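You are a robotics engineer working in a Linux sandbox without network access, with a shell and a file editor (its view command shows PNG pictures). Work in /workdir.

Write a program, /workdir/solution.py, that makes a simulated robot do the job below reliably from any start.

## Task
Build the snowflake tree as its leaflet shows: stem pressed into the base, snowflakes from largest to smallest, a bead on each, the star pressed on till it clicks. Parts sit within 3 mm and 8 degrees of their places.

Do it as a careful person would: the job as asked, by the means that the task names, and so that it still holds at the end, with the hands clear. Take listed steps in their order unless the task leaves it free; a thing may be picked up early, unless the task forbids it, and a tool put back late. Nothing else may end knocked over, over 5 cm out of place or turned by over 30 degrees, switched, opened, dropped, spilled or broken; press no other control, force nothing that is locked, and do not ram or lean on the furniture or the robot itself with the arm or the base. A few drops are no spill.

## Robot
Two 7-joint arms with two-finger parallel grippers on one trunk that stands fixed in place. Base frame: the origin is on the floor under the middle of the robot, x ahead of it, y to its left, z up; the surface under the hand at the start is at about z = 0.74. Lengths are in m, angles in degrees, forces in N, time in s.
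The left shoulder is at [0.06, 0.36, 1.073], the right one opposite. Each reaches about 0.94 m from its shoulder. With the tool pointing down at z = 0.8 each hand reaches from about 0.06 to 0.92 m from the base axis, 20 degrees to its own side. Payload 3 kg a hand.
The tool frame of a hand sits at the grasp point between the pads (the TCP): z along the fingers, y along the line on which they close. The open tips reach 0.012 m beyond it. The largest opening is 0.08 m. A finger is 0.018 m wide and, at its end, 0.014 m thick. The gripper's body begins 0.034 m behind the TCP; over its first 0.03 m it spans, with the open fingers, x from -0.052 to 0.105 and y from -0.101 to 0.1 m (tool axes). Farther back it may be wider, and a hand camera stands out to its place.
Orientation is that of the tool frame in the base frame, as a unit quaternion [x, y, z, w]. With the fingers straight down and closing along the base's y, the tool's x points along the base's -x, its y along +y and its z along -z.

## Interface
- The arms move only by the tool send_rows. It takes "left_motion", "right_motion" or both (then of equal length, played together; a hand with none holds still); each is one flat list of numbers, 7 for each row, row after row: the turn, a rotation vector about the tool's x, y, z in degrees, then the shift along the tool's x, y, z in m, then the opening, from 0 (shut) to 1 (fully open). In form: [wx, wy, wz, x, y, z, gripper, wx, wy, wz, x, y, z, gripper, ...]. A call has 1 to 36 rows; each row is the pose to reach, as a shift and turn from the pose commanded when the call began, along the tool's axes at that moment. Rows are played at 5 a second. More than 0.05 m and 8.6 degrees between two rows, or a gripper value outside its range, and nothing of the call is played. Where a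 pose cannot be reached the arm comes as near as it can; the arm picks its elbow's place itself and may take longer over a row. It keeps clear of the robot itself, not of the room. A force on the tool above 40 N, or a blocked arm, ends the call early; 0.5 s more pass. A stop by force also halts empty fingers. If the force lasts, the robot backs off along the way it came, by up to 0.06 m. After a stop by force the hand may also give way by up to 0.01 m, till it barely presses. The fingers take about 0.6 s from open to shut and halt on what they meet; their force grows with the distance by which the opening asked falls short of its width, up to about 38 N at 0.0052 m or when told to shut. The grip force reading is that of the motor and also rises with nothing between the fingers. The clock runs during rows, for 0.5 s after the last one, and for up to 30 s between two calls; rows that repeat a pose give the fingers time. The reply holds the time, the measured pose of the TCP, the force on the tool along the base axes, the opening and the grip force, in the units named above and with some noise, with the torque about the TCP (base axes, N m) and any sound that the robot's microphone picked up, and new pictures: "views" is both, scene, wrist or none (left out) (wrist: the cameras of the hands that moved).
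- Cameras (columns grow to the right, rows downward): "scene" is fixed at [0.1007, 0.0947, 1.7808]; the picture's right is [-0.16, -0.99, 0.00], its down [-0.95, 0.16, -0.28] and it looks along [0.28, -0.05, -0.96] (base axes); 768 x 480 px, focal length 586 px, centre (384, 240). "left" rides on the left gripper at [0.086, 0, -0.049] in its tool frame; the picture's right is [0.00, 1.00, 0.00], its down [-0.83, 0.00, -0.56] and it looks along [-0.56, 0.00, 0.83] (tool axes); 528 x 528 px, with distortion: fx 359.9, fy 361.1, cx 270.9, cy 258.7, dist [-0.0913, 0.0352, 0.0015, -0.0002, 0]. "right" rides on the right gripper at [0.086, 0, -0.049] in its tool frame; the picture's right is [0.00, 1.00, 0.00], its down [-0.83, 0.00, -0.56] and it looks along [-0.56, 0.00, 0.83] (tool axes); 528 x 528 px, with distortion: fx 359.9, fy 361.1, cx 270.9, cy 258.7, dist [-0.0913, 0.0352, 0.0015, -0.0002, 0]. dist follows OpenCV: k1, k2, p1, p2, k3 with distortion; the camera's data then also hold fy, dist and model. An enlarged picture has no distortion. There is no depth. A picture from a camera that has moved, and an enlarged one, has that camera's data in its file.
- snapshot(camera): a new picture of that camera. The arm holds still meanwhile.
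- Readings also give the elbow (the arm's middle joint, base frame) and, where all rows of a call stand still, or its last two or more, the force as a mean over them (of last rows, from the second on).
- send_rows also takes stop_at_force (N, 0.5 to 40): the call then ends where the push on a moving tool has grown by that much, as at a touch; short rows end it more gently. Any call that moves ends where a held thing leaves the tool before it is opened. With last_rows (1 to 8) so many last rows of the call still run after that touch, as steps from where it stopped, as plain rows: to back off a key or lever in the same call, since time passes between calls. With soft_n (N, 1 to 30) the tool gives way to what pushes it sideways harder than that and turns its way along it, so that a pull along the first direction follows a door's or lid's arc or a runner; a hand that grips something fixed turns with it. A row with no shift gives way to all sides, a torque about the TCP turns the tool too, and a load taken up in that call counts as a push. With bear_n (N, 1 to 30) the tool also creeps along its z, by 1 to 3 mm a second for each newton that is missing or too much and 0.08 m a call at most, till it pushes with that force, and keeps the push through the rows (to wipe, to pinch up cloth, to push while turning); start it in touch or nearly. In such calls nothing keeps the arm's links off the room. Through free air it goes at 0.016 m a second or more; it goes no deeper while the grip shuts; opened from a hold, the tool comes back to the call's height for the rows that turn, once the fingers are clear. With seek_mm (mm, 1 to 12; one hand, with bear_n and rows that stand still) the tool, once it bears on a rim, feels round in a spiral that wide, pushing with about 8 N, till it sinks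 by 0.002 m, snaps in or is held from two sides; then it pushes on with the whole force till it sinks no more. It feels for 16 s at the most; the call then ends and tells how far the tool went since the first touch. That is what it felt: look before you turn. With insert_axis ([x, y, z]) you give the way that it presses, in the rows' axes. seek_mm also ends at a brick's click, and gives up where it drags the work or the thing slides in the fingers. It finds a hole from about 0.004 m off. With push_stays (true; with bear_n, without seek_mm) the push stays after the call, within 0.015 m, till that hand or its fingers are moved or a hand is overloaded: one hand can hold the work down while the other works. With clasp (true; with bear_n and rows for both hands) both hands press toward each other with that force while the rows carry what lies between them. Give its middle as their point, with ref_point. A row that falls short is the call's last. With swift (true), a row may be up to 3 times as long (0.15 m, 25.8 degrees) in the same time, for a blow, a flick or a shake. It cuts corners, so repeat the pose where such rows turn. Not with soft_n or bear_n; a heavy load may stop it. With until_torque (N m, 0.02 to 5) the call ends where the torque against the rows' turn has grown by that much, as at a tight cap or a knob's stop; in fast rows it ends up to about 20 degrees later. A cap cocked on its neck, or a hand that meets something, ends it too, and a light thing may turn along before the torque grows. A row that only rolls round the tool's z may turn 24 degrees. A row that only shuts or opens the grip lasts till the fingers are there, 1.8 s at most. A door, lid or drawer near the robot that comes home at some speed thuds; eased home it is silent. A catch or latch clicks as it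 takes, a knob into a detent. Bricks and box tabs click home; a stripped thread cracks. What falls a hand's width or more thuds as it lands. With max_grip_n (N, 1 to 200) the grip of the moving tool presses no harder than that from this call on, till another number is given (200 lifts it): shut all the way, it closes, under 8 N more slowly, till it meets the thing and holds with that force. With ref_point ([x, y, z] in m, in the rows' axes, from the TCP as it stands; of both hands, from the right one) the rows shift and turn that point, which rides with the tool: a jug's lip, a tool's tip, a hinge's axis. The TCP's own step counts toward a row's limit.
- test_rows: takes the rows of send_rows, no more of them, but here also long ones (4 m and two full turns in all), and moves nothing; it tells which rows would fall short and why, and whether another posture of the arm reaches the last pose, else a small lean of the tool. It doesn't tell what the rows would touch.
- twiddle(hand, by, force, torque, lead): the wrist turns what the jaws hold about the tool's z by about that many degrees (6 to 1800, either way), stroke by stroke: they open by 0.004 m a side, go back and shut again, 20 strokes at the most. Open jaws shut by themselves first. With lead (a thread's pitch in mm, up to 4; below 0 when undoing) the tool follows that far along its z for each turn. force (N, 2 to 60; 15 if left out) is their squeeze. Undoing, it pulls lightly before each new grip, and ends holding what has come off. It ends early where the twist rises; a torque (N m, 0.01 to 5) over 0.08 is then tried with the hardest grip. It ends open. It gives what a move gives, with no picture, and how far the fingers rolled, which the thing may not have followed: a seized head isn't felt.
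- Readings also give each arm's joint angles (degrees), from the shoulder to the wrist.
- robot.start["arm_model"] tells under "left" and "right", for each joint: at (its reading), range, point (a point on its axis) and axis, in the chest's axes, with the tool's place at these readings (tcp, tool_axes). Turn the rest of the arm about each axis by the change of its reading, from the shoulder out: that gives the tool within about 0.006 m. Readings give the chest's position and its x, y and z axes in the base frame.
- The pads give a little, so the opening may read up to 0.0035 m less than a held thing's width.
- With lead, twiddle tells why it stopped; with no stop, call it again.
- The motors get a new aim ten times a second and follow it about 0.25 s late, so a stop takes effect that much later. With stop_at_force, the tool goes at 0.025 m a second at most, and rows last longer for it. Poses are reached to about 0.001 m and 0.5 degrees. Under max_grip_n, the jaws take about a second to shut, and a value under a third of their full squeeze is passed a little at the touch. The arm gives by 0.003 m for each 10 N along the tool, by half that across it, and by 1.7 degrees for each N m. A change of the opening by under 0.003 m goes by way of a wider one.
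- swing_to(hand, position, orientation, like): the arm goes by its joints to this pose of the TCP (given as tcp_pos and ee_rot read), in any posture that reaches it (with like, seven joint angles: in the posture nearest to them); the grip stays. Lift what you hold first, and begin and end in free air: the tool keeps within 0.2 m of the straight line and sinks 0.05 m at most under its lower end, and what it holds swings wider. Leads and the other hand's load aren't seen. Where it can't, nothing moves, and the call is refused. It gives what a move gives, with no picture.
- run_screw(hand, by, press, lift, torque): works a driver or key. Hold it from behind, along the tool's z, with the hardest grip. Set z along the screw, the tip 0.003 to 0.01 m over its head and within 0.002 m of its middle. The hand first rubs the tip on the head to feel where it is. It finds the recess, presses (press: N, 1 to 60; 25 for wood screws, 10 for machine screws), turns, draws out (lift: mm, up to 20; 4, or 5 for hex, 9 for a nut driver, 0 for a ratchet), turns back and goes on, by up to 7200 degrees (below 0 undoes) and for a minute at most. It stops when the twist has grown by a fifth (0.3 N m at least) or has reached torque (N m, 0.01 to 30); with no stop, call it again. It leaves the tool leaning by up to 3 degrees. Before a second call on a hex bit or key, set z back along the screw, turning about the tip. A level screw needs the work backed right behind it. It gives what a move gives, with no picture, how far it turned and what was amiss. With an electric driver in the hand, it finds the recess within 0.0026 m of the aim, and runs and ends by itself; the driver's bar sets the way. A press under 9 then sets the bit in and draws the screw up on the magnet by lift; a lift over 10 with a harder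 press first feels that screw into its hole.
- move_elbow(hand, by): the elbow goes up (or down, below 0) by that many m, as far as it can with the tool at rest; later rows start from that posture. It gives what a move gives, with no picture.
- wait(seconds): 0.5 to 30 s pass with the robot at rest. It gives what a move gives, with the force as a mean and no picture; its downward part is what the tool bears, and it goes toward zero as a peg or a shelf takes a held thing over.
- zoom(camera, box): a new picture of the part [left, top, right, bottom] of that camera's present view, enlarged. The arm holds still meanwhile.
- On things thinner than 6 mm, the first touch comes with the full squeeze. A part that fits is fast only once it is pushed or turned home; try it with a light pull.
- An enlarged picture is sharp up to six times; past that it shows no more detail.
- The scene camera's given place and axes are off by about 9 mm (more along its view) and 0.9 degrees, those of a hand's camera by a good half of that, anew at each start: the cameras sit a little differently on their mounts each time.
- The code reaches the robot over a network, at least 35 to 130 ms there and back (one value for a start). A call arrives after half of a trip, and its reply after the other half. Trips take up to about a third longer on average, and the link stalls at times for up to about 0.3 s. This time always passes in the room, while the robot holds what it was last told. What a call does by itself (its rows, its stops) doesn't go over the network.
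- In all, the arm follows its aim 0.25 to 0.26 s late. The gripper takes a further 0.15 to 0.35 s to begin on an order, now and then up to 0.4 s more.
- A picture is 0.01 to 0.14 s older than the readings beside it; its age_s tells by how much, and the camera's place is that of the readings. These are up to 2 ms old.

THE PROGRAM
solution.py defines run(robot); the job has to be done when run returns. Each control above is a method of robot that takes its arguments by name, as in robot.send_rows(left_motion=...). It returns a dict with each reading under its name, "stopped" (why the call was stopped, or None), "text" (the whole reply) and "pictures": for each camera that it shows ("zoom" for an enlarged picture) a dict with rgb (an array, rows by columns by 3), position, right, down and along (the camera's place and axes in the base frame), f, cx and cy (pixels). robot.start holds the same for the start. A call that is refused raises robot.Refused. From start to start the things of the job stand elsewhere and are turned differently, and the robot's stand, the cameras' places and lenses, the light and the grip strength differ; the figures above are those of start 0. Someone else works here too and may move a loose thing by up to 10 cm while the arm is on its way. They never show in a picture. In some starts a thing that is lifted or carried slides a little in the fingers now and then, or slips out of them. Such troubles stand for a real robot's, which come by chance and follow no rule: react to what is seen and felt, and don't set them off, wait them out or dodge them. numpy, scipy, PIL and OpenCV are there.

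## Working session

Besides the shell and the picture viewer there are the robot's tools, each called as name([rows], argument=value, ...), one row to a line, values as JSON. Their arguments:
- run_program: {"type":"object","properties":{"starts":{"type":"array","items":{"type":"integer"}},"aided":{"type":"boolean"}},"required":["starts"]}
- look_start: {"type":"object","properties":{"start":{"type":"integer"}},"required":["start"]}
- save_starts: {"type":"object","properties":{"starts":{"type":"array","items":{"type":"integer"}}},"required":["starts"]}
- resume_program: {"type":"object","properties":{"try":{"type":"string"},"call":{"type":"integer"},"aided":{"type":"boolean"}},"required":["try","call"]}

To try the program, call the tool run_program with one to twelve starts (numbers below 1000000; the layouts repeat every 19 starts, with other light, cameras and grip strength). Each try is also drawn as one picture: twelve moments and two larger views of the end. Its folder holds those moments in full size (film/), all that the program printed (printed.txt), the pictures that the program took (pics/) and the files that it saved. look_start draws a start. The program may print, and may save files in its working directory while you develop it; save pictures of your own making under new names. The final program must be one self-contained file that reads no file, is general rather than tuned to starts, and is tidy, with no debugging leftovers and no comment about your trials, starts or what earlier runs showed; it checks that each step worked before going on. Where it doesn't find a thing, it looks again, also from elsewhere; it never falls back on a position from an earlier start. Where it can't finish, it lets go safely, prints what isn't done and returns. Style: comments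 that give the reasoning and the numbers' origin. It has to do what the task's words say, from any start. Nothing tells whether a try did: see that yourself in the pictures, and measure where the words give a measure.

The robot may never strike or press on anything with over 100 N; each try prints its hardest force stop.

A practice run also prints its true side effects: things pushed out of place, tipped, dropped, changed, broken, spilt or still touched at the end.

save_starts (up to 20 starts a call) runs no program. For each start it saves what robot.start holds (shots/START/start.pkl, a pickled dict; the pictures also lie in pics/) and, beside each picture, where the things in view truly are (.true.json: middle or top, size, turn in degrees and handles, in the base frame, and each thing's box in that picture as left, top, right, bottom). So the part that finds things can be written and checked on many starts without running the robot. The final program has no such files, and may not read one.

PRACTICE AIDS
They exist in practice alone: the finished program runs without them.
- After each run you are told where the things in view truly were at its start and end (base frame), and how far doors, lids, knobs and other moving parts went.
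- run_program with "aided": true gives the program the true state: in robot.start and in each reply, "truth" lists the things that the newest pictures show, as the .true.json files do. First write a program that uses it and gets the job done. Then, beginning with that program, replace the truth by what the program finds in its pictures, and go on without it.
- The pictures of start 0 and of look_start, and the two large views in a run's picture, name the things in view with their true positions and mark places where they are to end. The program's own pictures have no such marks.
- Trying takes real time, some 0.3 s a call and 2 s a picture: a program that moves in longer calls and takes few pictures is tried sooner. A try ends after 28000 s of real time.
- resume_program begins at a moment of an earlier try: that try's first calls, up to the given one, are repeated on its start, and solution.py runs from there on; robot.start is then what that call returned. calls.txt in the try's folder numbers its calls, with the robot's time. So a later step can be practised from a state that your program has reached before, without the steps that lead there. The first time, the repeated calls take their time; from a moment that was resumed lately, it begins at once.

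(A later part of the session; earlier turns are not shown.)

run_program(starts=[2,7,11,12,14,18], aided=true)

```text
start 2: the program ran to its end; ended at 1902 s after 1039 calls; force stops 0; side effects: none; picture: runs/039_start2/film.png
truly, at the start (base frame, m): huge green snowflake middle [0.685, 0.25, 0.766], turned -90.0 degrees; red wooden bead middle [0.778, 0.244, 0.747], turned 43.0 degrees; large white snowflake middle [0.69, -0.305, 0.766], turned -67.0 degrees; red wooden bead middle [0.45, 0.013, 0.759], turned 151.0 degrees; large green snowflake middle [0.54, 0.24, 0.766], turned -44.0 degrees; red wooden bead middle [0.442, -0.204, 0.759], turned 137.0 degrees; medium white snowflake middle [0.55, -0.3, 0.766], turned -21.0 degrees; red wooden bead middle [0.531, 0.008, 0.759], turned -172.0 degrees; medium green snowflake middle [0.7, 0.115, 0.766], turned 2.0 degrees; red wooden bead middle [0.53, 0.075, 0.759], turned -81.0 degrees; small white snowflake middle [0.705, -0.175, 0.766], turned 25.0 degrees; red wooden bead middle [0.412, 0.165, 0.747], turned -88.0 degrees; small green snowflake middle [0.59, 0.12, 0.766], turned 48.0 degrees; red wooden bead middle [0.734, -0.021, 0.759], turned -86.0 degrees; tree stem middle [0.6, -0.18, 0.845], turned -90.0 degrees; gold star topper middle [0.485, -0.225, 0.783], turned -90.0 degrees
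truly, at the end (base frame, m): huge green snowflake middle [0.64, -0.029, 0.8], turned -91.0 degrees; red wooden bead middle [0.64, -0.031, 0.922], turned 34.0 degrees; large white snowflake middle [0.641, -0.031, 0.819], turned -63.0 degrees; red wooden bead middle [0.64, -0.031, 0.866], turned 154.0 degrees; large green snowflake middle [0.64, -0.03, 0.838], turned -30.0 degrees; red wooden bead middle [0.64, -0.031, 0.885], turned 135.0 degrees; medium white snowflake middle [0.64, -0.031, 0.856], turned -1.0 degrees; red wooden bead middle [0.64, -0.03, 0.809], turned -171.0 degrees; medium green snowflake middle [0.641, -0.031, 0.875], turned 29.0 degrees; red wooden bead middle [0.64, -0.031, 0.847], turned -91.0 degrees; small white snowflake middle [0.641, -0.031, 0.894], turned 5.0 degrees; red wooden bead middle [0.64, -0.031, 0.903], turned -87.0 degrees; small green snowflake middle [0.641, -0.031, 0.913], turned 151.0 degrees; red wooden bead middle [0.64, -0.03, 0.828], turned -86.0 degrees; tree stem middle [0.64, -0.03, 0.852], turned -90.0 degrees; gold star topper middle [0.64, -0.031, 0.963], turned 90.0 degrees
flake 3: it slipped out of the fingers
flake 3: it slipped out of the fingers
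bead: it slipped out of the fingers
bead: it slipped out of the fingers
flake 7: it slipped out of the fingers
star: it slipped out of the fingers
tree: the tree is not found again
star: it is not where it was seen
star: it is not where it was seen
star: it is not where it was seen
The tree is built.

start 7: the program ran to its end; ended at 1776 s after 999 calls; force stops 0; side effects: none; picture: runs/039_start7/film.png
truly, at the start (base frame, m): huge green snowflake middle [0.735, 0.25, 0.766], turned -90.0 degrees; red wooden bead middle [0.507, -0.017, 0.759], turned 75.0 degrees; large white snowflake middle [0.74, -0.305, 0.766], turned -67.0 degrees; red wooden bead middle [0.609, 0.058, 0.759], turned 158.0 degrees; large green snowflake middle [0.59, 0.24, 0.766], turned -44.0 degrees; red wooden bead middle [0.473, -0.216, 0.75], turned -155.0 degrees; medium white snowflake middle [0.6, -0.3, 0.766], turned -21.0 degrees; red wooden bead middle [0.853, 0.143, 0.747], turned -43.0 degrees; medium green snowflake middle [0.75, 0.115, 0.766], turned 2.0 degrees; red wooden bead middle [0.458, -0.275, 0.747], turned -103.0 degrees; small white snowflake middle [0.755, -0.175, 0.766], turned 25.0 degrees; red wooden bead middle [0.563, -0.048, 0.759], turned -107.0 degrees; small green snowflake middle [0.64, 0.12, 0.766], turned 48.0 degrees; red wooden bead middle [0.63, -0.425, 0.747], turned 79.0 degrees; tree stem middle [0.65, -0.18, 0.845], turned -90.0 degrees; gold star topper middle [0.535, -0.225, 0.783], turned -90.0 degrees
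truly, at the end (base frame, m): huge green snowflake middle [0.691, -0.03, 0.8], turned -92.0 degrees; red wooden bead middle [0.691, -0.031, 0.847], turned 86.0 degrees; large white snowflake middle [0.691, -0.03, 0.819], turned -62.0 degrees; red wooden bead middle [0.691, -0.031, 0.809], turned 154.0 degrees; large green snowflake middle [0.691, -0.031, 0.838], turned -88.0 degrees; red wooden bead middle [0.691, -0.031, 0.885], turned 126.0 degrees; medium white snowflake middle [0.691, -0.031, 0.856], turned 0.0 degrees; red wooden bead middle [0.691, -0.031, 0.866], turned -34.0 degrees; medium green snowflake middle [0.691, -0.031, 0.875], turned -31.0 degrees; red wooden bead middle [0.691, -0.031, 0.903], turned -103.0 degrees; small white snowflake middle [0.692, -0.031, 0.894], turned -2.0 degrees; red wooden bead middle [0.691, -0.03, 0.828], turned -43.0 degrees; small green snowflake middle [0.692, -0.031, 0.913], turned -31.0 degrees; red wooden bead middle [0.691, -0.031, 0.922], turned 79.0 degrees; tree stem middle [0.691, -0.031, 0.852], turned -36.0 degrees; gold star topper middle [0.691, -0.031, 0.963], turned -91.0 degrees
stem: it slipped out of the fingers
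stem: it lies in the fingers so that it cannot be seated
stem: it lies in the fingers so that it cannot be seated
bead: it is not where it was seen
bead: it slipped out of the fingers
flake 3: it slipped out of the fingers
flake 7: it slipped out of the fingers
flake 7: it is not where it was seen
The tree is built.

start 11: the program ran to its end; ended at 1301 s after 761 calls; force stops 0; side effects: none; picture: runs/039_start11/film.png
truly, at the start (base frame, m): huge green snowflake middle [0.685, 0.25, 0.766], turned -90.0 degrees; red wooden bead middle [0.554, -0.018, 0.759], turned 50.0 degrees; large white snowflake middle [0.69, -0.305, 0.766], turned -67.0 degrees; red wooden bead middle [0.443, -0.01, 0.759], turned -171.0 degrees; large green snowflake middle [0.54, 0.24, 0.766], turned -44.0 degrees; red wooden bead middle [0.744, -0.102, 0.759], turned -42.0 degrees; medium white snowflake middle [0.55, -0.3, 0.766], turned -21.0 degrees; red wooden bead middle [0.622, -0.141, 0.759], turned -54.0 degrees; medium green snowflake middle [0.7, 0.115, 0.766], turned 2.0 degrees; red wooden bead middle [0.73, -0.032, 0.759], turned 98.0 degrees; small white snowflake middle [0.705, -0.175, 0.766], turned 25.0 degrees; red wooden bead middle [0.439, -0.304, 0.759], turned 99.0 degrees; small green snowflake middle [0.59, 0.12, 0.766], turned 48.0 degrees; red wooden bead middle [0.592, -0.383, 0.759], turned 118.0 degrees; tree stem middle [0.6, -0.18, 0.845], turned -90.0 degrees; gold star topper middle [0.485, -0.225, 0.783], turned -90.0 degrees
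truly, at the end (base frame, m): huge green snowflake middle [0.64, -0.03, 0.8], turned -89.0 degrees; red wooden bead middle [0.64, -0.03, 0.809], turned 48.0 degrees; large white snowflake middle [0.64, -0.03, 0.819], turned -63.0 degrees; red wooden bead middle [0.64, -0.03, 0.885], turned -177.0 degrees; large green snowflake middle [0.64, -0.03, 0.838], turned -33.0 degrees; red wooden bead middle [0.639, -0.03, 0.866], turned -39.0 degrees; medium white snowflake middle [0.64, -0.03, 0.856], turned -2.0 degrees; red wooden bead middle [0.64, -0.03, 0.847], turned -58.0 degrees; medium green snowflake middle [0.64, -0.03, 0.875], turned -32.0 degrees; red wooden bead middle [0.64, -0.03, 0.828], turned 78.0 degrees; small white snowflake middle [0.64, -0.03, 0.894], turned 2.0 degrees; red wooden bead middle [0.64, -0.03, 0.904], turned 93.0 degrees; small green snowflake middle [0.64, -0.03, 0.913], turned 30.0 degrees; red wooden bead middle [0.64, -0.03, 0.923], turned 112.0 degrees; tree stem middle [0.64, -0.03, 0.852], turned -119.0 degrees; gold star topper middle [0.64, -0.03, 0.963], turned -88.0 degrees
stem: it slipped out of the fingers
flake 1: it slipped out of the fingers
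flake 3: it slipped out of the fingers
flake 5: it slipped out of the fingers
bead: it slipped out of the fingers
The tree is built.

start 12: the program ran to its end; ended at 2614 s after 1421 calls; force stops 0; side effects: tree bead6 on the floor; picture: runs/039_start12/film.png
truly, at the start (base frame, m): huge green snowflake middle [0.635, 0.35, 0.766], turned -90.0 degrees; red wooden bead middle [0.752, 0.347, 0.747], turned -31.0 degrees; large white snowflake middle [0.64, -0.205, 0.766], turned -67.0 degrees; red wooden bead middle [0.63, 0.449, 0.747], turned -157.0 degrees; large green snowflake middle [0.49, 0.34, 0.766], turned -44.0 degrees; red wooden bead middle [0.713, 0.185, 0.759], turned 8.0 degrees; medium white snowflake middle [0.5, -0.2, 0.766], turned -21.0 degrees; red wooden bead middle [0.497, -0.081, 0.759], turned -101.0 degrees; medium green snowflake middle [0.65, 0.215, 0.766], turned 2.0 degrees; red wooden bead middle [0.357, -0.051, 0.747], turned -157.0 degrees; small white snowflake middle [0.655, -0.075, 0.766], turned 25.0 degrees; red wooden bead middle [0.405, 0.197, 0.759], turned -135.0 degrees; small green snowflake middle [0.54, 0.22, 0.766], turned 48.0 degrees; red wooden bead middle [0.372, 0.139, 0.747], turned 6.0 degrees; tree stem middle [0.55, -0.08, 0.845], turned -90.0 degrees; gold star topper middle [0.435, -0.125, 0.783], turned -90.0 degrees
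truly, at the end (base frame, m): huge green snowflake middle [0.646, -0.017, 0.808], turned -90.0 degrees; red wooden bead middle [0.644, -0.002, 0.891], turned -28.0 degrees; large white snowflake middle [0.646, -0.014, 0.826], turned -58.0 degrees; red wooden bead middle [0.644, 0.001, 0.91], turned -157.0 degrees; large green snowflake middle [0.646, -0.011, 0.845], turned -29.0 degrees; medium white snowflake middle [0.645, -0.007, 0.863], turned 0.0 degrees; red wooden bead middle [0.646, -0.012, 0.835], turned -87.0 degrees; medium green snowflake middle [0.645, -0.004, 0.882], turned 86.0 degrees; red wooden bead middle [0.645, -0.006, 0.872], turned -161.0 degrees; small white snowflake middle [0.644, -0.001, 0.9], turned 1.0 degrees; red wooden bead middle [0.645, -0.009, 0.854], turned -132.0 degrees; small green snowflake middle [0.534, 0.076, 0.754], turned 78.0 degrees; tree stem middle [0.645, -0.009, 0.858], turned -84.0 degrees; gold star topper middle [0.435, -0.125, 0.783], turned -90.0 degrees; address label middle [0.676, 0.51, 0.815], turned -90.0 degrees; red mailer right inner wall middle [0.51, 0.572, 0.741], turned to 0.0 degrees (shut 90.0, open 0.0)
truly, parts that move: red mailer right inner wall turns from 90 (shut) to 0 (open) degrees: 0 at the start, 0 to 0 on the way, 0 at the end
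bead: it slipped out of the fingers
bead: it slipped out of the fingers
flake 5: it slipped out of the fingers
flake 5: it is not seen in its seat
flake 7: it slipped out of the fingers
tree: the tree is not found again
flake 7: the tree is not found again
flake 7: the tree is not found again
flake 7: the tree is not found again
flake 7: the tree is not found again
flake 7: the tree is not found again
flake 7: the tree is not found again
flake 7: the tree is not found again
flake 7: the tree is not found again
Stopped, because flake 7 would not go on. Not done: flake 7, bead 7, star.

start 14: the program ran to its end; ended at 1217 s after 696 calls; force stops 0; side effects: none; picture: runs/039_start14/film.png
truly, at the start (base frame, m): huge green snowflake middle [0.585, 0.25, 0.766], turned -90.0 degrees; red wooden bead middle [0.467, -0.102, 0.759], turned 88.0 degrees; large white snowflake middle [0.59, -0.305, 0.766], turned -67.0 degrees; red wooden bead middle [0.353, -0.033, 0.759], turned -97.0 degrees; large green snowflake middle [0.44, 0.24, 0.766], turned -44.0 degrees; red wooden bead middle [0.453, -0.217, 0.759], turned -137.0 degrees; medium white snowflake middle [0.45, -0.3, 0.766], turned -21.0 degrees; red wooden bead middle [0.639, -0.053, 0.759], turned -19.0 degrees; medium green snowflake middle [0.6, 0.115, 0.766], turned 2.0 degrees; red wooden bead middle [0.348, 0.168, 0.759], turned 155.0 degrees; small white snowflake middle [0.605, -0.175, 0.766], turned 25.0 degrees; red wooden bead middle [0.324, 0.068, 0.747], turned 123.0 degrees; small green snowflake middle [0.49, 0.12, 0.766], turned 48.0 degrees; red wooden bead middle [0.542, 0.045, 0.759], turned 9.0 degrees; tree stem middle [0.5, -0.18, 0.845], turned -90.0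 degrees; gold star topper middle [0.385, -0.225, 0.783], turned -90.0 degrees
truly, at the end (base frame, m): huge green snowflake middle [0.539, -0.03, 0.8], turned -89.0 degrees; red wooden bead middle [0.54, -0.03, 0.828], turned 53.0 degrees; large white snowflake middle [0.54, -0.03, 0.819], turned -60.0 degrees; red wooden bead middle [0.54, -0.031, 0.866], turned -82.0 degrees; large green snowflake middle [0.54, -0.03, 0.838], turned -30.0 degrees; red wooden bead middle [0.54, -0.031, 0.885], turned -137.0 degrees; medium white snowflake middle [0.54, -0.031, 0.856], turned 0.0 degrees; red wooden bead middle [0.54, -0.03, 0.847], turned -14.0 degrees; medium green snowflake middle [0.54, -0.031, 0.875], turned 32.0 degrees; red wooden bead middle [0.54, -0.031, 0.922], turned 170.0 degrees; small white snowflake middle [0.54, -0.031, 0.894], turned 2.0 degrees; red wooden bead middle [0.54, -0.03, 0.903], turned 122.0 degrees; small green snowflake middle [0.54, -0.03, 0.913], turned 33.0 degrees; red wooden bead middle [0.54, -0.03, 0.809], turned -20.0 degrees; tree stem middle [0.54, -0.03, 0.852], turned -85.0 degrees; gold star topper middle [0.539, -0.031, 0.963], turned -92.0 degrees
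stem: it slipped out of the fingers
flake 7: it slipped out of the fingers
The tree is built.

start 18: the program ran to its end; ended at 1763 s after 970 calls; force stops 0; side effects: none; picture: runs/039_start18/film.png
truly, at the start (base frame, m): huge green snowflake middle [0.535, 0.35, 0.766], turned -90.0 degrees; red wooden bead middle [0.427, 0.457, 0.747], turned 8.0 degrees; large white snowflake middle [0.54, -0.205, 0.766], turned -67.0 degrees; red wooden bead middle [0.264, 0.141, 0.747], turned 128.0 degrees; large green snowflake middle [0.39, 0.34, 0.766], turned -44.0 degrees; red wooden bead middle [0.302, 0.228, 0.759], turned -112.0 degrees; medium white snowflake middle [0.4, -0.2, 0.766], turned -21.0 degrees; red wooden bead middle [0.271, -0.005, 0.747], turned 58.0 degrees; medium green snowflake middle [0.55, 0.215, 0.766], turned 2.0 degrees; red wooden bead middle [0.395, -0.096, 0.759], turned -23.0 degrees; small white snowflake middle [0.555, -0.075, 0.766], turned 25.0 degrees; red wooden bead middle [0.273, 0.044, 0.747], turned 56.0 degrees; small green snowflake middle [0.44, 0.22, 0.766], turned 48.0 degrees; red wooden bead middle [0.394, 0.048, 0.759], turned -99.0 degrees; tree stem middle [0.45, -0.08, 0.845], turned -90.0 degrees; gold star topper middle [0.335, -0.125, 0.783], turned -90.0 degrees
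truly, at the end (base frame, m): huge green snowflake middle [0.491, 0.069, 0.801], turned -90.0 degrees; red wooden bead middle [0.491, 0.069, 0.923], turned 13.0 degrees; large white snowflake middle [0.491, 0.069, 0.82], turned -60.0 degrees; red wooden bead middle [0.491, 0.069, 0.885], turned 123.0 degrees; large green snowflake middle [0.49, 0.069, 0.838], turned -30.0 degrees; red wooden bead middle [0.491, 0.068, 0.904], turned -110.0 degrees; medium white snowflake middle [0.491, 0.069, 0.857], turned 0.0 degrees; red wooden bead middle [0.491, 0.069, 0.867], turned 55.0 degrees; medium green snowflake middle [0.49, 0.068, 0.876], turned -34.0 degrees; red wooden bead middle [0.49, 0.069, 0.829], turned -23.0 degrees; small white snowflake middle [0.491, 0.068, 0.895], turned 3.0 degrees; red wooden bead middle [0.49, 0.069, 0.848], turned 58.0 degrees; small green snowflake middle [0.491, 0.068, 0.914], turned 89.0 degrees; red wooden bead middle [0.491, 0.069, 0.81], turned -97.0 degrees; tree stem middle [0.491, 0.069, 0.852], turned -73.0 degrees; gold star topper middle [0.491, 0.068, 0.964], turned -90.0 degrees
stem: it slipped out of the fingers
stem: it does not click home
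stem: it cannot be made out in the fingers
bead: it slipped out of the fingers
flake 7: it slipped out of the fingers
The tree is built.
```

```bash
cd /workdir; grep -n "FAULT\|MISHAP\|move_tree\|find_tree\|NONE\|thud\|found bead\|MISSING" runs/039_start12/log.txt | cut -c1-200 | sed -n '8,70p'
```

```text
131:[192 348s]     send_rows right {} [0.5589, 0.0211, 0.9796] [0.8, -1.3, -0.6] 0.0335 None heard: thud
132:[192 348s] FAULT drop at [0.5589 0.0211 0.9796]
134:[195 354s] MISHAP in bring it slipped out of the fingers
135:[195 354s] MISHAP in thread it slipped out of the fingers
148:[217 387s]   found bead [ 0.5343 -0.0182  0.7588] tilt 0 ERR [-0.7  0.8 -0.2] yaw 0.0 truetilt 0
233:[325 578s]     send_rows left {} [0.5897, 0.0701, 0.982] [0.5, -0.2, -0.6] 0.0341 None heard: thud
234:[325 578s] FAULT drop at [0.5897 0.0701 0.982 ]
236:[328 584s] MISHAP in bring it slipped out of the fingers
237:[328 584s] MISHAP in thread it slipped out of the fingers
246:[346 607s]   MISSING bead 1 0.0
247:[346 607s]   MISSING bead 1 0.015
248:[346 607s]   MISSING bead 1 0.03
249:[346 607s]   MISSING bead 1 0.045
250:[346 607s]   MISSING bead 1 0.06
251:[346 607s]   MISSING bead 1 0.075
252:[346 607s]   MISSING bead 1 0.09
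253:[346 607s]   MISSING bead 1 0.105
260:[359 628s]   MISSING bead 1 0.0
261:[359 628s]   MISSING bead 1 0.015
262:[359 628s]   MISSING bead 1 0.03
263:[359 628s]   MISSING bead 1 0.045
264:[359 628s]   MISSING bead 1 0.06
265:[359 628s]   MISSING bead 1 0.075
266:[359 628s]   MISSING bead 1 0.09
267:[359 628s]   MISSING bead 1 0.105
277:[378 660s]   MISSING bead 1 0.0
278:[378 660s]   MISSING bead 1 0.015
279:[378 660s]   MISSING bead 1 0.03
280:[378 660s]   MISSING bead 1 0.045
281:[378 660s]   MISSING bead 1 0.06
282:[378 660s]   MISSING bead 1 0.075
283:[378 660s]   MISSING bead 1 0.09
284:[378 660s]   MISSING bead 1 0.105
295:[399 692s]   MISSING bead 1 0.0
296:[399 692s]   MISSING bead 1 0.015
297:[399 692s]   MISSING bead 1 0.03
298:[399 692s]   MISSING bead 1 0.045
299:[399 692s]   MISSING bead 1 0.06
300:[399 692s]   MISSING bead 1 0.075
301:[399 692s]   MISSING bead 1 0.09
302:[399 692s]   MISSING bead 1 0.105
308:[413 714s]   MISSING bead 1 0.0
309:[413 714s]   MISSING bead 1 0.015
310:[413 714s]   MISSING bead 1 0.03
311:[413 714s]   MISSING bead 1 0.045
312:[413 714s]   MISSING bead 1 0.06
313:[413 714s]   MISSING bead 1 0.075
314:[413 714s]   MISSING bead 1 0.09
315:[413 714s]   MISSING bead 1 0.105
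321:[427 736s]   MISSING bead 1 0.0
322:[427 736s]   MISSING bead 1 0.015
323:[427 736s]   MISSING bead 1 0.03
332:[445 766s]   MISSING bead 1 0.0
333:[445 766s]   MISSING bead 1 0.015
334:[445 766s]   MISSING bead 1 0.03
335:[445 766s]   MISSING bead 1 0.045
336:[445 766s]   MISSING bead 1 0.06
369:[491 850s] FAULT drop at [0.6564 0.1839 0.8712]
371:[494 856s] MISHAP in bring it slipped out of the fingers
372:[494 856s] MISHAP in thread it slipped out of the fingers
379:[510 875s]   MISSING bead 1 0.0
381:[510 875s]   MISSING bead 1 0.015
382:[510 875s]   MISSING bead 1 0.03
```

View /workdir/runs/039_start12/film.png

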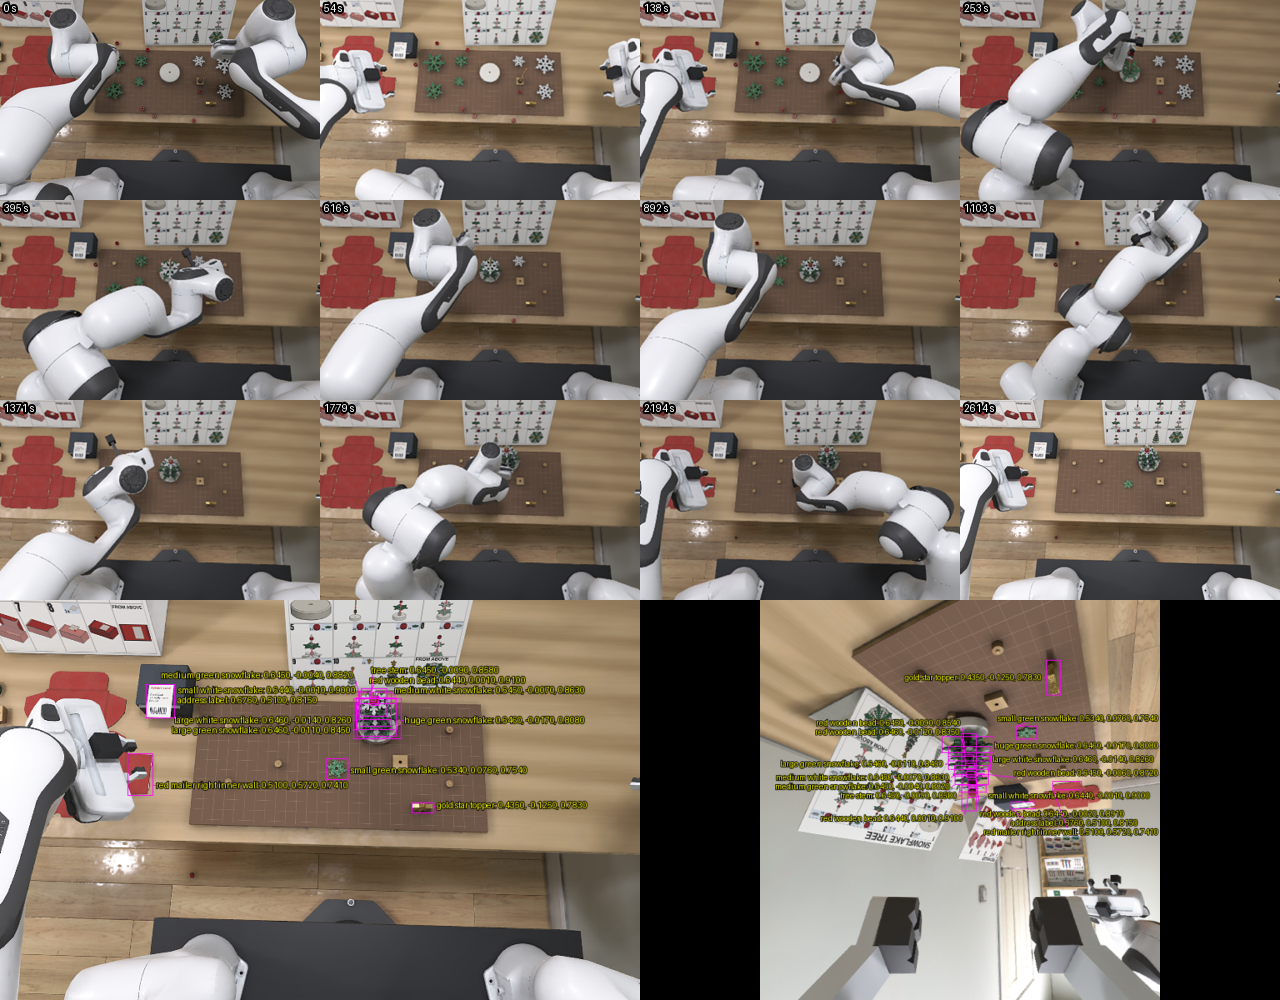

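```bash
cd /workdir && n=$(grep -n "move_tree" runs/039_start12/log.txt | head -1 | cut -d: -f1); sed -n "$((n-14)),$((n+26))p" runs/039_start12/log.txt | grep -v MISSING| cut -c1-230; echo ------; n=$(grep -n "move_tree" runs/039_start2/log.txt | head -1 | cut -d: -f1); sed -n "$((n-6)),$((n+130))p" runs/039_start2/log.txt | grep -v "MISSING\|travel\|move_elbow" | cut -c1-200
```

```text
[792 1352s]   found bead [0.577  0.0872 0.9181] tilt 53 ERR [-14.   18.2  14.1] yaw 0.0 truetilt 0
[792 1352s]   choose NONE cpu 0.1
[792 1352s] set_aside ['flake 7']
[792 1352s]   choose NONE cpu 0.1
[792 1352s] move_tree ['flake 7']
[793 1352s]   choose tree left [0.59  0.07  0.926] head 135 tilt 0 cost 12.5 fall 0.000 cpu 4.5
[797 1379s]   travel left [0.59 0.07 0.97] head 135 tilt 0 J [ 20  16  10 113  -3  51 -14] model roll -29 bend 51
[799 1385s]   fit131 is_still_there stem q 0.00 d [0. 0. 0.] 0.0 deg tilt 0.1 ERR [ 0.   0.2 -1.2] yaw -0.0 truetilt 0
[804 1399s]     send_rows left {'stop_at_force': 6} [0.6456, -0.0249, 0.9395] [-0.9, 0.1, -2.0] 0.0063 stopped in row 6 (left hand): the force on the tool changed by as much as was asked; the commanded pose now lies on the row's l
[807 1403s] find_tree_again ['flake 7']
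[807 1403s] look_round ['flake 7']
[809 1409s]   travel left [0.431 0.423 1.109] head 116 tilt 40 J [  4 -38 -27 151  28  61 -96] model roll 63 bend 71
[811 1410s]     move_elbow
[814 1418s]   travel right [0.594 0.036 1.035] head 130 tilt 10 J [-10  35  56  92 -20  68  98] model roll 125 bend 66
[817 1420s]     move_elbow
[818 1423s]   travel right [ 0.57  -0.052  1.035] head -160 tilt 10 J [ 12  17  21 101  -4  73  14] model roll 55 bend 73
[821 1427s]   travel right [ 0.645 -0.079  1.041] head -90 tilt 15 J [  9  25  24  89 -24  77 -50] model roll -11 bend 75
[824 1431s]   travel right [ 0.608 -0.003  1.043] head -30 tilt 34 J [ 13  17  29 106 -50  57 -82] model roll -43 bend 52
[825 1431s]   fit132 find_tree_again stem q 0.19 d [0.4 3.  0.1] 0.7 deg tilt 0.0 ERR [-2.6 11.  -7.1] yaw 0.0 truetilt 11
[825 1431s]   fit133 find_tree_again stem q 0.17 d [0.4 1.7 0.1] 0.8 deg tilt 0.0 ERR [-2.6 11.7 -7.2] yaw 0.0 truetilt 11
[825 1431s]   fit134 find_tree_again stem q 0.04 d [ 0.6 -0.2  0. ] 1.7 deg tilt 0.0 ERR [ 79.6 -50.2  -7.2] yaw -0.0 truetilt 11
[825 1431s]   fit135 find_tree_again stem q 0.05 d [-0.4 -0.9  0. ] 0.2 deg tilt 0.0 ERR [ 84.6 -54.9  -7.2] yaw 0.0 truetilt 11
[825 1431s] MISHAP in find_tree_again the tree is not found again
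[825 1431s] MISHAP in move_tree the tree is not found again
[827 1437s] find_tree_again ['flake 7']
[827 1437s] look_round ['flake 7']
[831 1447s]   travel right [0.594 0.036 1.035] head 130 tilt 10 J [26 23 10 93  7 65 82] model roll 125 bend 66
[834 1451s]   travel right [ 0.57  -0.052  1.035] head -160 tilt 10 J [ 17  16  15 101  -2  73  13] model roll 55 bend 73
[837 1454s]   travel right [ 0.645 -0.079  1.041] head -90 tilt 15 J [ 14  25  19  89 -21  76 -52] model roll -12 bend 75
[840 1458s]   travel right [ 0.608 -0.003  1.043] head -30 tilt 34 J [ 18  17  24 107 -48  56 -82] model roll -42 bend 52
[841 1458s]   fit136 find_tree_again stem q 0.18 d [0.4 3.2 0.1] 0.9 deg tilt 0.0 ERR [-2.6 11.1 -7.1] yaw 0.0 truetilt 11
------
[713 1228s]   found star [ 0.6084 -0.0246  0.8036] tilt 76 ERR [ 23.7 211.8  31.4] yaw 9.3 truetilt 72
[713 1228s] sweep ['star']
[713 1228s]   choose NONE cpu 0.8
[713 1228s] set_aside ['star']
[713 1228s]   choose NONE cpu 0.8
[713 1228s] move_tree ['star']
[714 1228s]   choose tree right [ 0.641 -0.031  0.945] head -48 tilt 0 cost 26.3 fall 0.000 cpu 12.6
[718 1268s]   fit156 is_still_there stem q 0.00 d [0. 0. 0.] 0.0 deg tilt 0.2 ERR [ 0.7 -0.4 -1.3] yaw 0.0 truetilt 0
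[725 1282s] find_tree_again ['star']
[725 1282s] look_round ['star']
[738 1301s]   fit157 find_tree_again stem q 0.08 d [-0.1 -0.9  0. ] 2.8 deg tilt 0.0 ERR [-12.1 -22.9  -1.3] yaw -0.0 truetilt 0
[738 1301s]   fit158 find_tree_again stem q 0.07 d [0.6 1.1 0. ] 1.2 deg tilt 0.0 ERR [-13.4 -24.9  -1.3] yaw 0.0 truetilt 0
[738 1301s]   fit159 find_tree_again stem q 0.00 d [0. 0. 0.] 0.0 deg tilt 0.0 ERR [-54.   62.   -1.3] yaw -0.0 truetilt 0
[738 1301s]   fit160 find_tree_again stem q 0.00 d [0. 0. 0.] 0.0 deg tilt 0.0 ERR [-50.   60.   -1.3] yaw -0.0 truetilt 0
[738 1301s] MISHAP in find_tree_again the tree is not found again
[738 1301s] MISHAP in move_tree the tree is not found again
[740 1307s] find_tree_again ['star']
[740 1307s] look_round ['star']
[741 1307s]     test_rows right {} None None None None right hand would fall short: row 2, 3 (row 2: the arm is stretched; short by 0.006 m and 16.0 degrees; another posture of the arm reaches the las
[752 1322s]   fit161 find_tree_again stem q 0.08 d [-0.1 -1.9 -0. ] 3.9 deg tilt 0.0 ERR [ 15.9 -19.9  -1.3] yaw 0.0 truetilt 0
[752 1322s]   fit162 find_tree_again stem q 0.07 d [ 1.5 -0.6 -0. ] 1.4 deg tilt 0.0 ERR [ 13.5 -24.6  -1.3] yaw 0.0 truetilt 0
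[752 1322s]   fit163 find_tree_again stem q 0.06 d [ 0.4 -0.5 -0. ] 2.9 deg tilt 0.0 ERR [-15.6 -18.5  -1.3] yaw 0.0 truetilt 0
[752 1322s]   fit164 find_tree_again stem q 0.08 d [ 0.9 -0.3 -0. ] 4.8 deg tilt 0.0 ERR [-21.1  -2.3  -1.3] yaw 0.0 truetilt 0
[752 1322s] MISHAP in find_tree_again the tree is not found again
[755 1333s]   choose star left [ 0.606 -0.027  0.803] head 173 tilt 45 cost 20.0 fall 0.000 cpu 0.9
[755 1333s] pick ['star']
[761 1343s]   fit165 inspect star q 0.00 d [0. 0. 0.] 0.0 deg tilt 76.0 ERR [ 23.7 211.8  31.4] yaw 9.3 truetilt 72
[761 1343s] MISHAP in pick it is not where it was seen
[763 1346s] look_round ['star']
[784 1376s]   fit166 check_seat star q 0.00 d [0. 0. 0.] 0.0 deg tilt 0.2 ERR [116.6 210.6 190.2] yaw 11.0 truetilt 72
[784 1376s]   check_seat False False cpu 0.4
[784 1376s]   found star [ 0.6822 -0.0539  0.7783] tilt 133 ERR [ 95.6 187.5  10.7] yaw -84.0 truetilt 72
[784 1376s] sweep ['star']
[784 1376s]   choose NONE cpu 0.8
[784 1376s] set_aside ['star']
[784 1376s]   choose NONE cpu 0.6
[784 1376s] move_tree ['star']
[785 1376s]   choose tree right [ 0.7   -0.03   0.945] head -48 tilt 0 cost 30.3 fall 0.000 cpu 7.9
[789 1416s]   fit167 is_still_there stem q 0.00 d [0. 0. 0.] 0.0 deg tilt 0.2 ERR [-0.6 -0.2 -1.3] yaw 0.0 truetilt 0
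[796 1434s] find_tree_again ['star']
[796 1434s] look_round ['star']
[809 1466s]     swing_to
[821 1482s]   fit168 find_tree_again stem q 0.06 d [-0.1  1.1 -0. ] 0.9 deg tilt 0.0 ERR [-13.1  22.1  -1.3] yaw -0.0 truetilt 0
[821 1482s]   fit169 find_tree_again stem q 0.57 d [-1.  -0.1 -0.6] 2.7 deg tilt 0.0 ERR [-0.   0.9 -2. ] yaw -0.0 truetilt 0
[821 1482s]   fit170 find_tree_again stem q 0.04 d [ 1.5 -1.7  0. ] 10.8 deg tilt 0.0 ERR [-19.5   7.3  -1.3] yaw -0.0 truetilt 0
[821 1482s]   fit171 find_tree_again stem q 0.05 d [ 1.3 -0.4  0. ] 3.8 deg tilt 0.0 ERR [10.3 26.6 -1.3] yaw -0.0 truetilt 0
[821 1482s]   choose NONE cpu 0.9
[821 1482s] set_aside ['star']
[824 1507s]   choose star right [ 0.68  -0.055  0.788] head -92 tilt 40 cost 29.0 fall 0.016 cpu 1.3
[824 1507s] pick ['star']
[829 1516s]   fit172 inspect star q 0.00 d [0. 0. 0.] 0.0 deg tilt 133.5 ERR [ 95.6 187.5  10.7] yaw -84.0 truetilt 72
[829 1516s] MISHAP in pick it is not where it was seen
[829 1516s] MISHAP in set_aside it is not where it was seen
[831 1519s] look_round ['star']
[846 1540s]   found star [ 0.585  -0.2285  0.7826] tilt 10 ERR [ 2.5 13.2  6.6] yaw 5.7 truetilt 72
[846 1540s] sweep ['star']
[847 1540s]   choose star right [ 0.585 -0.228  0.786] head -96 tilt 6 cost 4.7 fall 0.000 cpu 0.3
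[847 1540s] pick ['star']
[851 1550s]   fit173 inspect star q 0.35 d [ 1.2  0.7 -0. ] 5.7 deg tilt 7.8 ERR [ 3.4 13.8  6.6] yaw 0.8 truetilt 72
[851 1550s] MISHAP in pick it is not where it was seen
[853 1552s] look_round ['star']
[868 1571s]   found star [ 0.5826 -0.2455  0.7712] tilt 73 ERR [ 0.5  0.2 -1.2] yaw 3.5 truetilt 72
[868 1571s] sweep ['star']
[869 1571s]   choose star right [ 0.582 -0.247  0.774] head 80 tilt 33 cost 9.0 fall 0.000 cpu 0.4
[869 1571s] pick ['star']
[874 1585s]   fit174 inspect star q 0.96 d [-0.5 -0.3  0. ] 0.8 deg tilt 73.2 ERR [ 0.  -0.1 -1.2] yaw 0.7 truetilt 72
[878 1592s]   fit175 is_still_there star q 0.95 d [ 0.  -0.   0.1] 0.2 deg tilt 73.3 ERR [ 0.1 -0.1 -1.1] yaw 0.3 truetilt 72
[880 1595s] press_home ['star']
[887 1609s]   fit176 inspect_load star q 0.91 d [ 0.  -1.1 -0.9] 1.7 deg tilt 0.9 ERR [ 0.5  0.2 -0.7] yaw 1.7 truetilt 1
[890 1611s]   fit177 inspect_load star q 0.95 d [-0.2  0.2  0. ] 0.3 deg tilt 0.8 ERR [ 0.1  0.8 -0.8] yaw 0.7 truetilt 2
[890 1611s]   fit178 inspect_tree stem q 0.72 d [ 0.7  0.1 -0.8] 0.2 deg tilt 0.2 ERR [ 0.4  1.2 -2.1] yaw -0.0 truetilt 0
[890 1611s]   tree True [0.645  0.0659] sway [0.1 0.5]
[895 1614s]   fit179 inspect_load star q 0.95 d [-0.1  0.3 -0. ] 0.2 deg tilt 0.5 ERR [ 0.3  1.  -1. ] yaw 1.0 truetilt 1
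[895 1614s]   bring [0.645 0.064 0.969] head -88 tilt 40 fall 0.000 cpu 0.9
[897 1622s]     send_rows right {'stop_at_force': 16} [0.6454, 0.0645, 0.9698] [0.3, -1.2, 0.9] 0.0108 stopped in row 15 (right hand): the force on the tool changed by as much as was asked; the comman
[904 1629s]   fit180 check_seat star q 0.87 d [ 0.4 -0.8  0.9] 1.3 deg tilt 0.2 ERR [ 0.4  0.1 -1. ] yaw 2.3 truetilt 0
[904 1629s]   check_seat True True cpu 0.1
[904 1629s] move_tree []
[908 1636s]   choose tree left [0.645 0.066 0.969] head 90 tilt 0 cost 10.0 fall 0.000 cpu 0.9
[915 1654s]   fit181 is_still_there star q 0.00 d [0. 0. 0.] 0.0 deg tilt 0.0 ERR [-0.   0.9 -1.8] yaw 1.0 truetilt 0
[922 1672s] find_tree_again []
[922 1672s] look_round []
```

```bash
cd /workdir && cat dev/off2.py; grep -n "_FIT" dev/p3_shapes.py; sed -n '150,243p' dev/p3_shapes.py; ls runs/039_start2/pics | sed -n '1,6p;200,206p'; grep -h "found" runs/039_start*/log.txt | grep -v "^\[[0-9][0-9] " | cut -c1-140
```

```text
# replay a run's survey offline
exec(open('/workdir/dev/off.py').read())
for f in ('p5_arm','p6_plan','p7_scout','p8_job'): exec(open(f'/workdir/dev/{f}.py').read())
import pickle, re as _re
class Rob: Refused=KeyError
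def hs(h): return '%s h%.0f t%.0f' % (h[:3,3].round(3), heading_of(h), angle_between(h[:3,2], -UP))
def hmap(H): return cv2.applyColorMap((np.sqrt(np.clip((H-.735)/.3,0,1))*255).astype(np.uint8),cv2.COLORMAP_TURBO)[::-1,::-1][:550]
def replay(run, n=14):
    s=int(run.split('start')[1]); rob=Rob(); rob.start=pickle.load(open(f'shots/{s%19}/start.pkl','rb')); B=Builder(rob)
    fs=[f for f in sorted(glob.glob(f'runs/{run}/pics/*.png')) if not _re.search('/000_|scene|zoom',f)][:n]
    views=[]; own={'left':[],'right':[]}
    for f in fs:
        side='left' if 'left' in f else 'right'; arm=B.arms[side=='right']; v=View(pic(f),arm.lens)
        hand=v.given@np.linalg.inv(arm.mount); arm.readings[side+'_tcp_pos']=hand[:3,3]; arm.readings[side+'_ee_rot']=Rotation.from_matrix(hand[:3,:3]).as_quat()
        arm.hide_in(v)
        if not own[side]: v.learn_cast()
        own[side].append(v); views.append(v)
    res=[calibrate(own[a.side][1:],a.lens) for a in B.arms]
    for a in B.arms: a.lens.doubt=.0008
    h,t,_=np.mean(res,axis=0); m=find_mat(views,h)
    m=pose(turn_about('z',wrapped(t,90)),[*(m[:2,3]+[.012,-.012]),h])
    for reach in (.02,.005): m,q=fit(alone(MAT),m,views,[0.01,0.01,0.1,20,20,0.01],reach=reach)
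    B.world.mat=m; print('mat',m[:3,3],'%.2f q %.2f'%(bearing(m[:3,0]),q),end=' ')
    return B,views,truth(s)
84:FAINT_FIT, GOOD_FIT, PLAIN_FIT = 0.2, 0.45, 0.8
229:        if best[1] > PLAIN_FIT:
    """
    step = max(reach / 12, 0.4)
    span = max(2, round(width / step))
    stations = (np.arange(25 + span) - 12 - span / 2) * step
    profiles = sample(image, pixels[:, None] + normals[:, None] * stations[:, None])
    falls, steps = profiles[:, :-span] - profiles[:, span:], -np.diff(profiles, axis=1)
    if image.ndim == 3:
        falls, steps = np.tanh(2 * np.linalg.norm(falls, axis=-1)), np.linalg.norm(steps, axis=-1)
    best = np.argmax(falls * (1 - 0.5 * np.linspace(-1, 1, 25) ** 2), axis=1)
    window = best[:, None] + np.arange(span)
    steps = np.maximum(np.take_along_axis(steps, window, axis=1), 1e-6)
    return (steps * (stations[window] + step / 2)).sum(axis=1) / steps.sum(axis=1), falls[range(len(best)), best] > 0.3


def fit_once(group, guess, views, doubt, pivot, reach, heights):
    """Move a rigid group of shapes, each with its seat in the group, till their outlines lie on the pictures' edges.

    doubt: how far it may be from the guess, in degrees about and in mm along the axes of `pivot`.
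    heights: a map of the things that may hide some of it, or None.
    Returns the placing and the share of the outline in view that lies on an edge; none counts if the
    outline does not hold the shape's colour.
    """
    relative = np.linalg.inv(pivot) @ guess
    doubt = np.concatenate([np.radians(doubt[:3]), np.array(doubt[3:]) / 1000, [0.7]])
    values = np.zeros(7)  # the last is how many pixels blur and colour thresholds swell an outline

    def placed(trial):
        return pivot @ pose(turn_by(trial[:3]), trial[3:6]) @ relative

    def misses(trial):
        place = placed(trial)
        return np.concatenate([np.sum((view.project(apply(place, points)) - edges) * normals, axis=1) + swell * trial[6]
                               for view, points, normals, edges, swell in matches])

    for window in np.geomspace(reach, 0.001, 7 + (group[0][0] is BEAD)):
        matches, weights, hits, inside, whole = [], [], [], [], 0
        for view, (shape, seat) in itertools.product(views, group):
            place = placed(values) @ seat
            scale = view.pixels_per_metre(apply(place, shape.corners.mean(axis=0)))
            for (points, normals, image), swell in zip(contours(shape, place, view), (1, 0, 0)):
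                pixels = view.project(apply(place, points))
                shown = view.shows(pixels) & (heights is None or in_sight(apply(place, points), view.eye, heights))
                whole += len(shown)
                # A bead's two rims, 2.6 mm apart, would be mixed up till its outline has placed it.
                if shown.sum() < 8 or (image.ndim == 3 and window > 0.002):
                    continue
                points, pixels, normals = points[shown], pixels[shown], normals[shown]
                # An edge is about three pixels wide, or 0.4 mm where a shadow softens it.
                offsets, found = nearest_edges(image, pixels, normals, window * scale, max(3, 0.0004 * scale))
                matches.append((view, apply(seat, points), normals, pixels + normals * offsets[:, None], swell))
                strays = offsets - swell * values[6]
                # Errors along an outline go together, so a whole outline counts as 25 measurements.
                weight = 25 / len(shown) / max(1.0, 0.0003 * scale) ** 2
                weights.append(found * weight / (1 + (strays / max(1.2, 0.6 * window * scale)) ** 2) ** 2)
                hits.append(found & (abs(strays) < max(1.2, (0.0004 if shape is BEAD else 0.0007) * scale)))
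                if swell:
                    inside.append(sample(image, pixels - normals * max(1.5, 0.0015 * scale)))
        if not inside or sum(map(len, hits)) < 0.05 * whole:
            return guess, 0.0
        values = improve(misses, values, np.concatenate(weights), np.zeros(7), doubt)
    return placed(values), float(np.concatenate(hits).mean() * ramp(np.concatenate(inside).mean(), 0.2, 0.4))


def alone(shape):
    return [(shape, np.eye(4))]


def fit(group, guess, views, doubt, turns=(), pivot=None, reach=0.005, heights=None):
    """The best fit from the guess and from these turns of it (degrees about the pivot's axes, likeliest first).

    The pivot is by default the base's axes at the group's origin.
    """
    pivot = pose(place=guess[:3, 3]) if pivot is None else pivot
    best = guess, 0.0
    for turn in [(0, 0, 0), *turns]:
        start = pivot @ pose(turn_by(np.radians(turn))) @ np.linalg.inv(pivot) @ guess
        place, quality = fit_once(group, start, views, doubt, pivot, reach, heights)
        if quality > best[1] + 0.04:
            best = place, quality
        if best[1] > PLAIN_FIT:
            break
    return best


def tilts(*angles):
    """Turns by these angles about six level axes."""
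    return [towards(way) * angle for angle in angles for way in range(0, 360, 60)]


def spins(*angles):
    """Turns by these angles about the upright, either way."""
    return [UP * angle * way for angle in angles for way in (1, -1)]


000_left.json
000_left.png
000_right.json
000_right.png
000_scene.json
000_scene.png
436_right.png
438_right.json
438_right.png
442_zoom.json
442_zoom.png
450_zoom.json
450_zoom.png
[102 177s]   found stem [ 0.6141 -0.1106  0.7755] tilt 90 ERR [-0.4 -0.5 -1.1] yaw 0.0 truetilt 90
[170 299s]   found flake [0.6843 0.2506 0.7652] tilt 0 ERR [-0.7  0.6 -0.8] yaw 0.2 truetilt 0
[301 542s]   found flake [0.5572 0.1988 0.7532] tilt 0 ERR [-0.8 -0.2 -0.8] yaw 0.3 truetilt 0
[436 760s]   found flake [0.6839 0.0722 0.7532] tilt 0 ERR [-0.1  0.2 -0.8] yaw 0.2 truetilt 0
[596 1011s]   found bead [ 0.6011 -0.323   0.7587] tilt 0 ERR [ 0.1 -0.  -0.3] yaw -0.0 truetilt 0
[217 387s]   found bead [ 0.5343 -0.0182  0.7588] tilt 0 ERR [-0.7  0.8 -0.2] yaw 0.0 truetilt 0
[510 875s]   found flake [0.6499 0.2141 0.7653] tilt 0 ERR [-0.1  0.1 -0.7] yaw -0.1 truetilt 0
[778 1326s]   found flake [0.5452 0.1965 0.7623] tilt 20 ERR [0.2 0.5 0.3] yaw 2.9 truetilt 159
[792 1352s]   found bead [0.577  0.0872 0.9181] tilt 53 ERR [-14.   18.2  14.1] yaw 0.0 truetilt 0
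[825 1431s] MISHAP in find_tree_again the tree is not found again
[825 1431s] MISHAP in move_tree the tree is not found again
[841 1458s] MISHAP in find_tree_again the tree is not found again
[887 1554s] MISHAP in find_tree_again the tree is not found again
[887 1554s] MISHAP in bring the tree is not found again
[887 1554s] MISHAP in thread the tree is not found again
[914 1612s]   found flake [0.5174 0.0681 0.7533] tilt 0 ERR [-0.6  0.1 -0.7] yaw -0.4 truetilt 180
[927 1633s]   found bead [0.6423 0.0012 0.9077] tilt 54 ERR [-0.7 -0.8 -2.3] yaw -0.0 truetilt 11
[968 1722s] MISHAP in find_tree_again the tree is not found again
[968 1722s] MISHAP in bring the tree is not found again
[968 1722s] MISHAP in thread the tree is not found again
[994 1769s]   found flake [0.5342 0.0782 0.7533] tilt 0 ERR [ 0.2  0.2 -0.7] yaw -0.1 truetilt 180
[1035 1845s] MISHAP in find_tree_again the tree is not found again
[1035 1845s] MISHAP in bring the tree is not found again
[1035 1845s] MISHAP in thread the tree is not found again
[1060 1892s]   found flake [0.5287 0.0783 0.7533] tilt 0 ERR [-0.3  0.3 -0.7] yaw -0.3 truetilt 180
[1103 1969s] MISHAP in find_tree_again the tree is not found again
[1103 1969s] MISHAP in bring the tree is not found again
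[1103 1969s] MISHAP in thread the tree is not found again
[1129 2022s]   found flake [0.5342 0.0783 0.7533] tilt 0 ERR [ 0.2  0.3 -0.7] yaw -0.6 truetilt 180
[1170 2091s] MISHAP in find_tree_again the tree is not found again
[1170 2091s] MISHAP in bring the tree is not found again
[1170 2091s] MISHAP in thread the tree is not found again
[1206 2168s]   found flake [0.5345 0.079  0.7533] tilt 0 ERR [-0.5  0.  -0.7] yaw -0.6 truetilt 180
[1249 2253s] MISHAP in find_tree_again the tree is not found again
[1249 2253s] MISHAP in bring the tree is not found again
[1249 2253s] MISHAP in thread the tree is not found again
[1284 2331s]   found flake [0.5353 0.0787 0.7533] tilt 0 ERR [ 0.3  0.7 -0.7] yaw 0.2 truetilt 180
[1327 2409s] MISHAP in find_tree_again the tree is not found again
[1327 2409s] MISHAP in bring the tree is not found again
[1327 2409s] MISHAP in thread the tree is not found again
[1354 2460s]   found flake [0.5342 0.0776 0.7533] tilt 0 ERR [ 0.2  0.6 -0.7] yaw 0.2 truetilt 180
[1354 2460s]   found bead [ 0.6599 -0.0233  0.8926] tilt 52 ERR [ 15.9 -21.3   1.6] yaw -0.0 truetilt 170
[1395 2561s] MISHAP in find_tree_again the tree is not found again
[1395 2561s] MISHAP in bring the tree is not found again
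[1395 2561s] MISHAP in thread the tree is not found again
[1419 2606s]   found flake [0.5337 0.0761 0.7533] tilt 0 ERR [-0.3  0.1 -0.7] yaw -0.5 truetilt 180
[103 184s]   found stem [ 0.4992 -0.1797  0.7677] tilt 0 ERR [-0.8  0.3  0.2] yaw 0.0 truetilt 0
[482 853s]   found flake [0.5081 0.0683 0.7537] tilt 0 ERR [ 0.1  0.3 -0.3] yaw 0.1 truetilt 0
[117 213s]   found stem [ 0.4611 -0.0144  0.7635] tilt 71 ERR [-0.8  0.6 -0.7] yaw -0.0 truetilt 71
[220 409s]   found stem [ 0.4592 -0.0166  0.7639] tilt 72 ERR [-0.4  0.  -0.7] yaw -0.0 truetilt 72
[274 527s]   found stem [ 0.4582 -0.0168  0.7633] tilt 73 ERR [-0.5 -0.  -1.7] yaw -0.0 truetilt 72
[552 1050s]   found bead [ 0.2712 -0.0088  0.747 ] tilt 0 ERR [-0.8  0.2 -0. ] yaw 0.0 truetilt 0
[735 1356s]   found flake [0.4447 0.2028 0.7633] tilt 24 ERR [-0.3 -0.2 -0.7] yaw -0.1 truetilt 24
[233 438s]   found flake [0.5628 0.1815 0.7532] tilt 0 ERR [ 0.8 -0.5 -0.8] yaw 0.1 truetilt 0
[275 516s]   found flake [0.6172 0.049  0.7658] tilt 18 ERR [ 0.2  0.  -0.2] yaw -0.9 truetilt 17
[341 619s]   found bead [0.5304 0.0749 0.7587] tilt 0 ERR [ 0.4 -0.1 -0.3] yaw 0.0 truetilt 0
[554 948s]   found bead [0.5721 0.0287 0.7587] tilt 0 ERR [ 0.1 -0.3 -0.3] yaw 0.0 truetilt 0
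[625 1088s]   found flake [0.575  0.0996 0.7602] tilt 15 ERR [ 0.  -0.4 -0.8] yaw -1.0 truetilt 162
[713 1228s]   found star [ 0.6084 -0.0246  0.8036] tilt 76 ERR [ 23.7 211.8  31.4] yaw 9.3 truetilt 72
[738 1301s] MISHAP in find_tree_again the tree is not found again
[738 1301s] MISHAP in move_tree the tree is not found again
[752 1322s] MISHAP in find_tree_again the tree is not found again
[784 1376s]   found star [ 0.6822 -0.0539  0.7783] tilt 133 ERR [ 95.6 187.5  10.7] yaw -84.0 truetilt 72
[846 1540s]   found star [ 0.585  -0.2285  0.7826] tilt 10 ERR [ 2.5 13.2  6.6] yaw 5.7 truetilt 72
[868 1571s]   found star [ 0.5826 -0.2455  0.7712] tilt 73 ERR [ 0.5  0.2 -1.2] yaw 3.5 truetilt 72
[158 286s]   found stem [ 0.6271 -0.1763  0.7681] tilt 95 ERR [-0.1  0.8 -0.5] yaw 0.0 truetilt 96
[222 399s]   found stem [ 0.6246 -0.1756  0.7676] tilt 95 ERR [-0.6  0.3 -1. ] yaw 0.0 truetilt 96
[366 669s]   found bead [0.5554 0.0477 0.7591] tilt 0 ERR [-0.6 -0.3  0.1] yaw -0.0 truetilt 0
[408 746s]   found bead [0.6287 0.0043 0.7591] tilt 0 ERR [-0.3  0.3  0.1] yaw -0.0 truetilt 0
[468 869s]   found flake [0.6045 0.1981 0.7536] tilt 0 ERR [-0.5  0.1 -0.4] yaw -0.4 truetilt 0
[722 1276s]   found flake [0.6677 0.0251 0.7684] tilt 34 ERR [-0.3  0.1 -0.6] yaw -9.3 truetilt 34
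[775 1382s]   found flake [0.667  0.0193 0.7536] tilt 0 ERR [-0.   0.3 -0.4] yaw 0.4 truetilt 0
```

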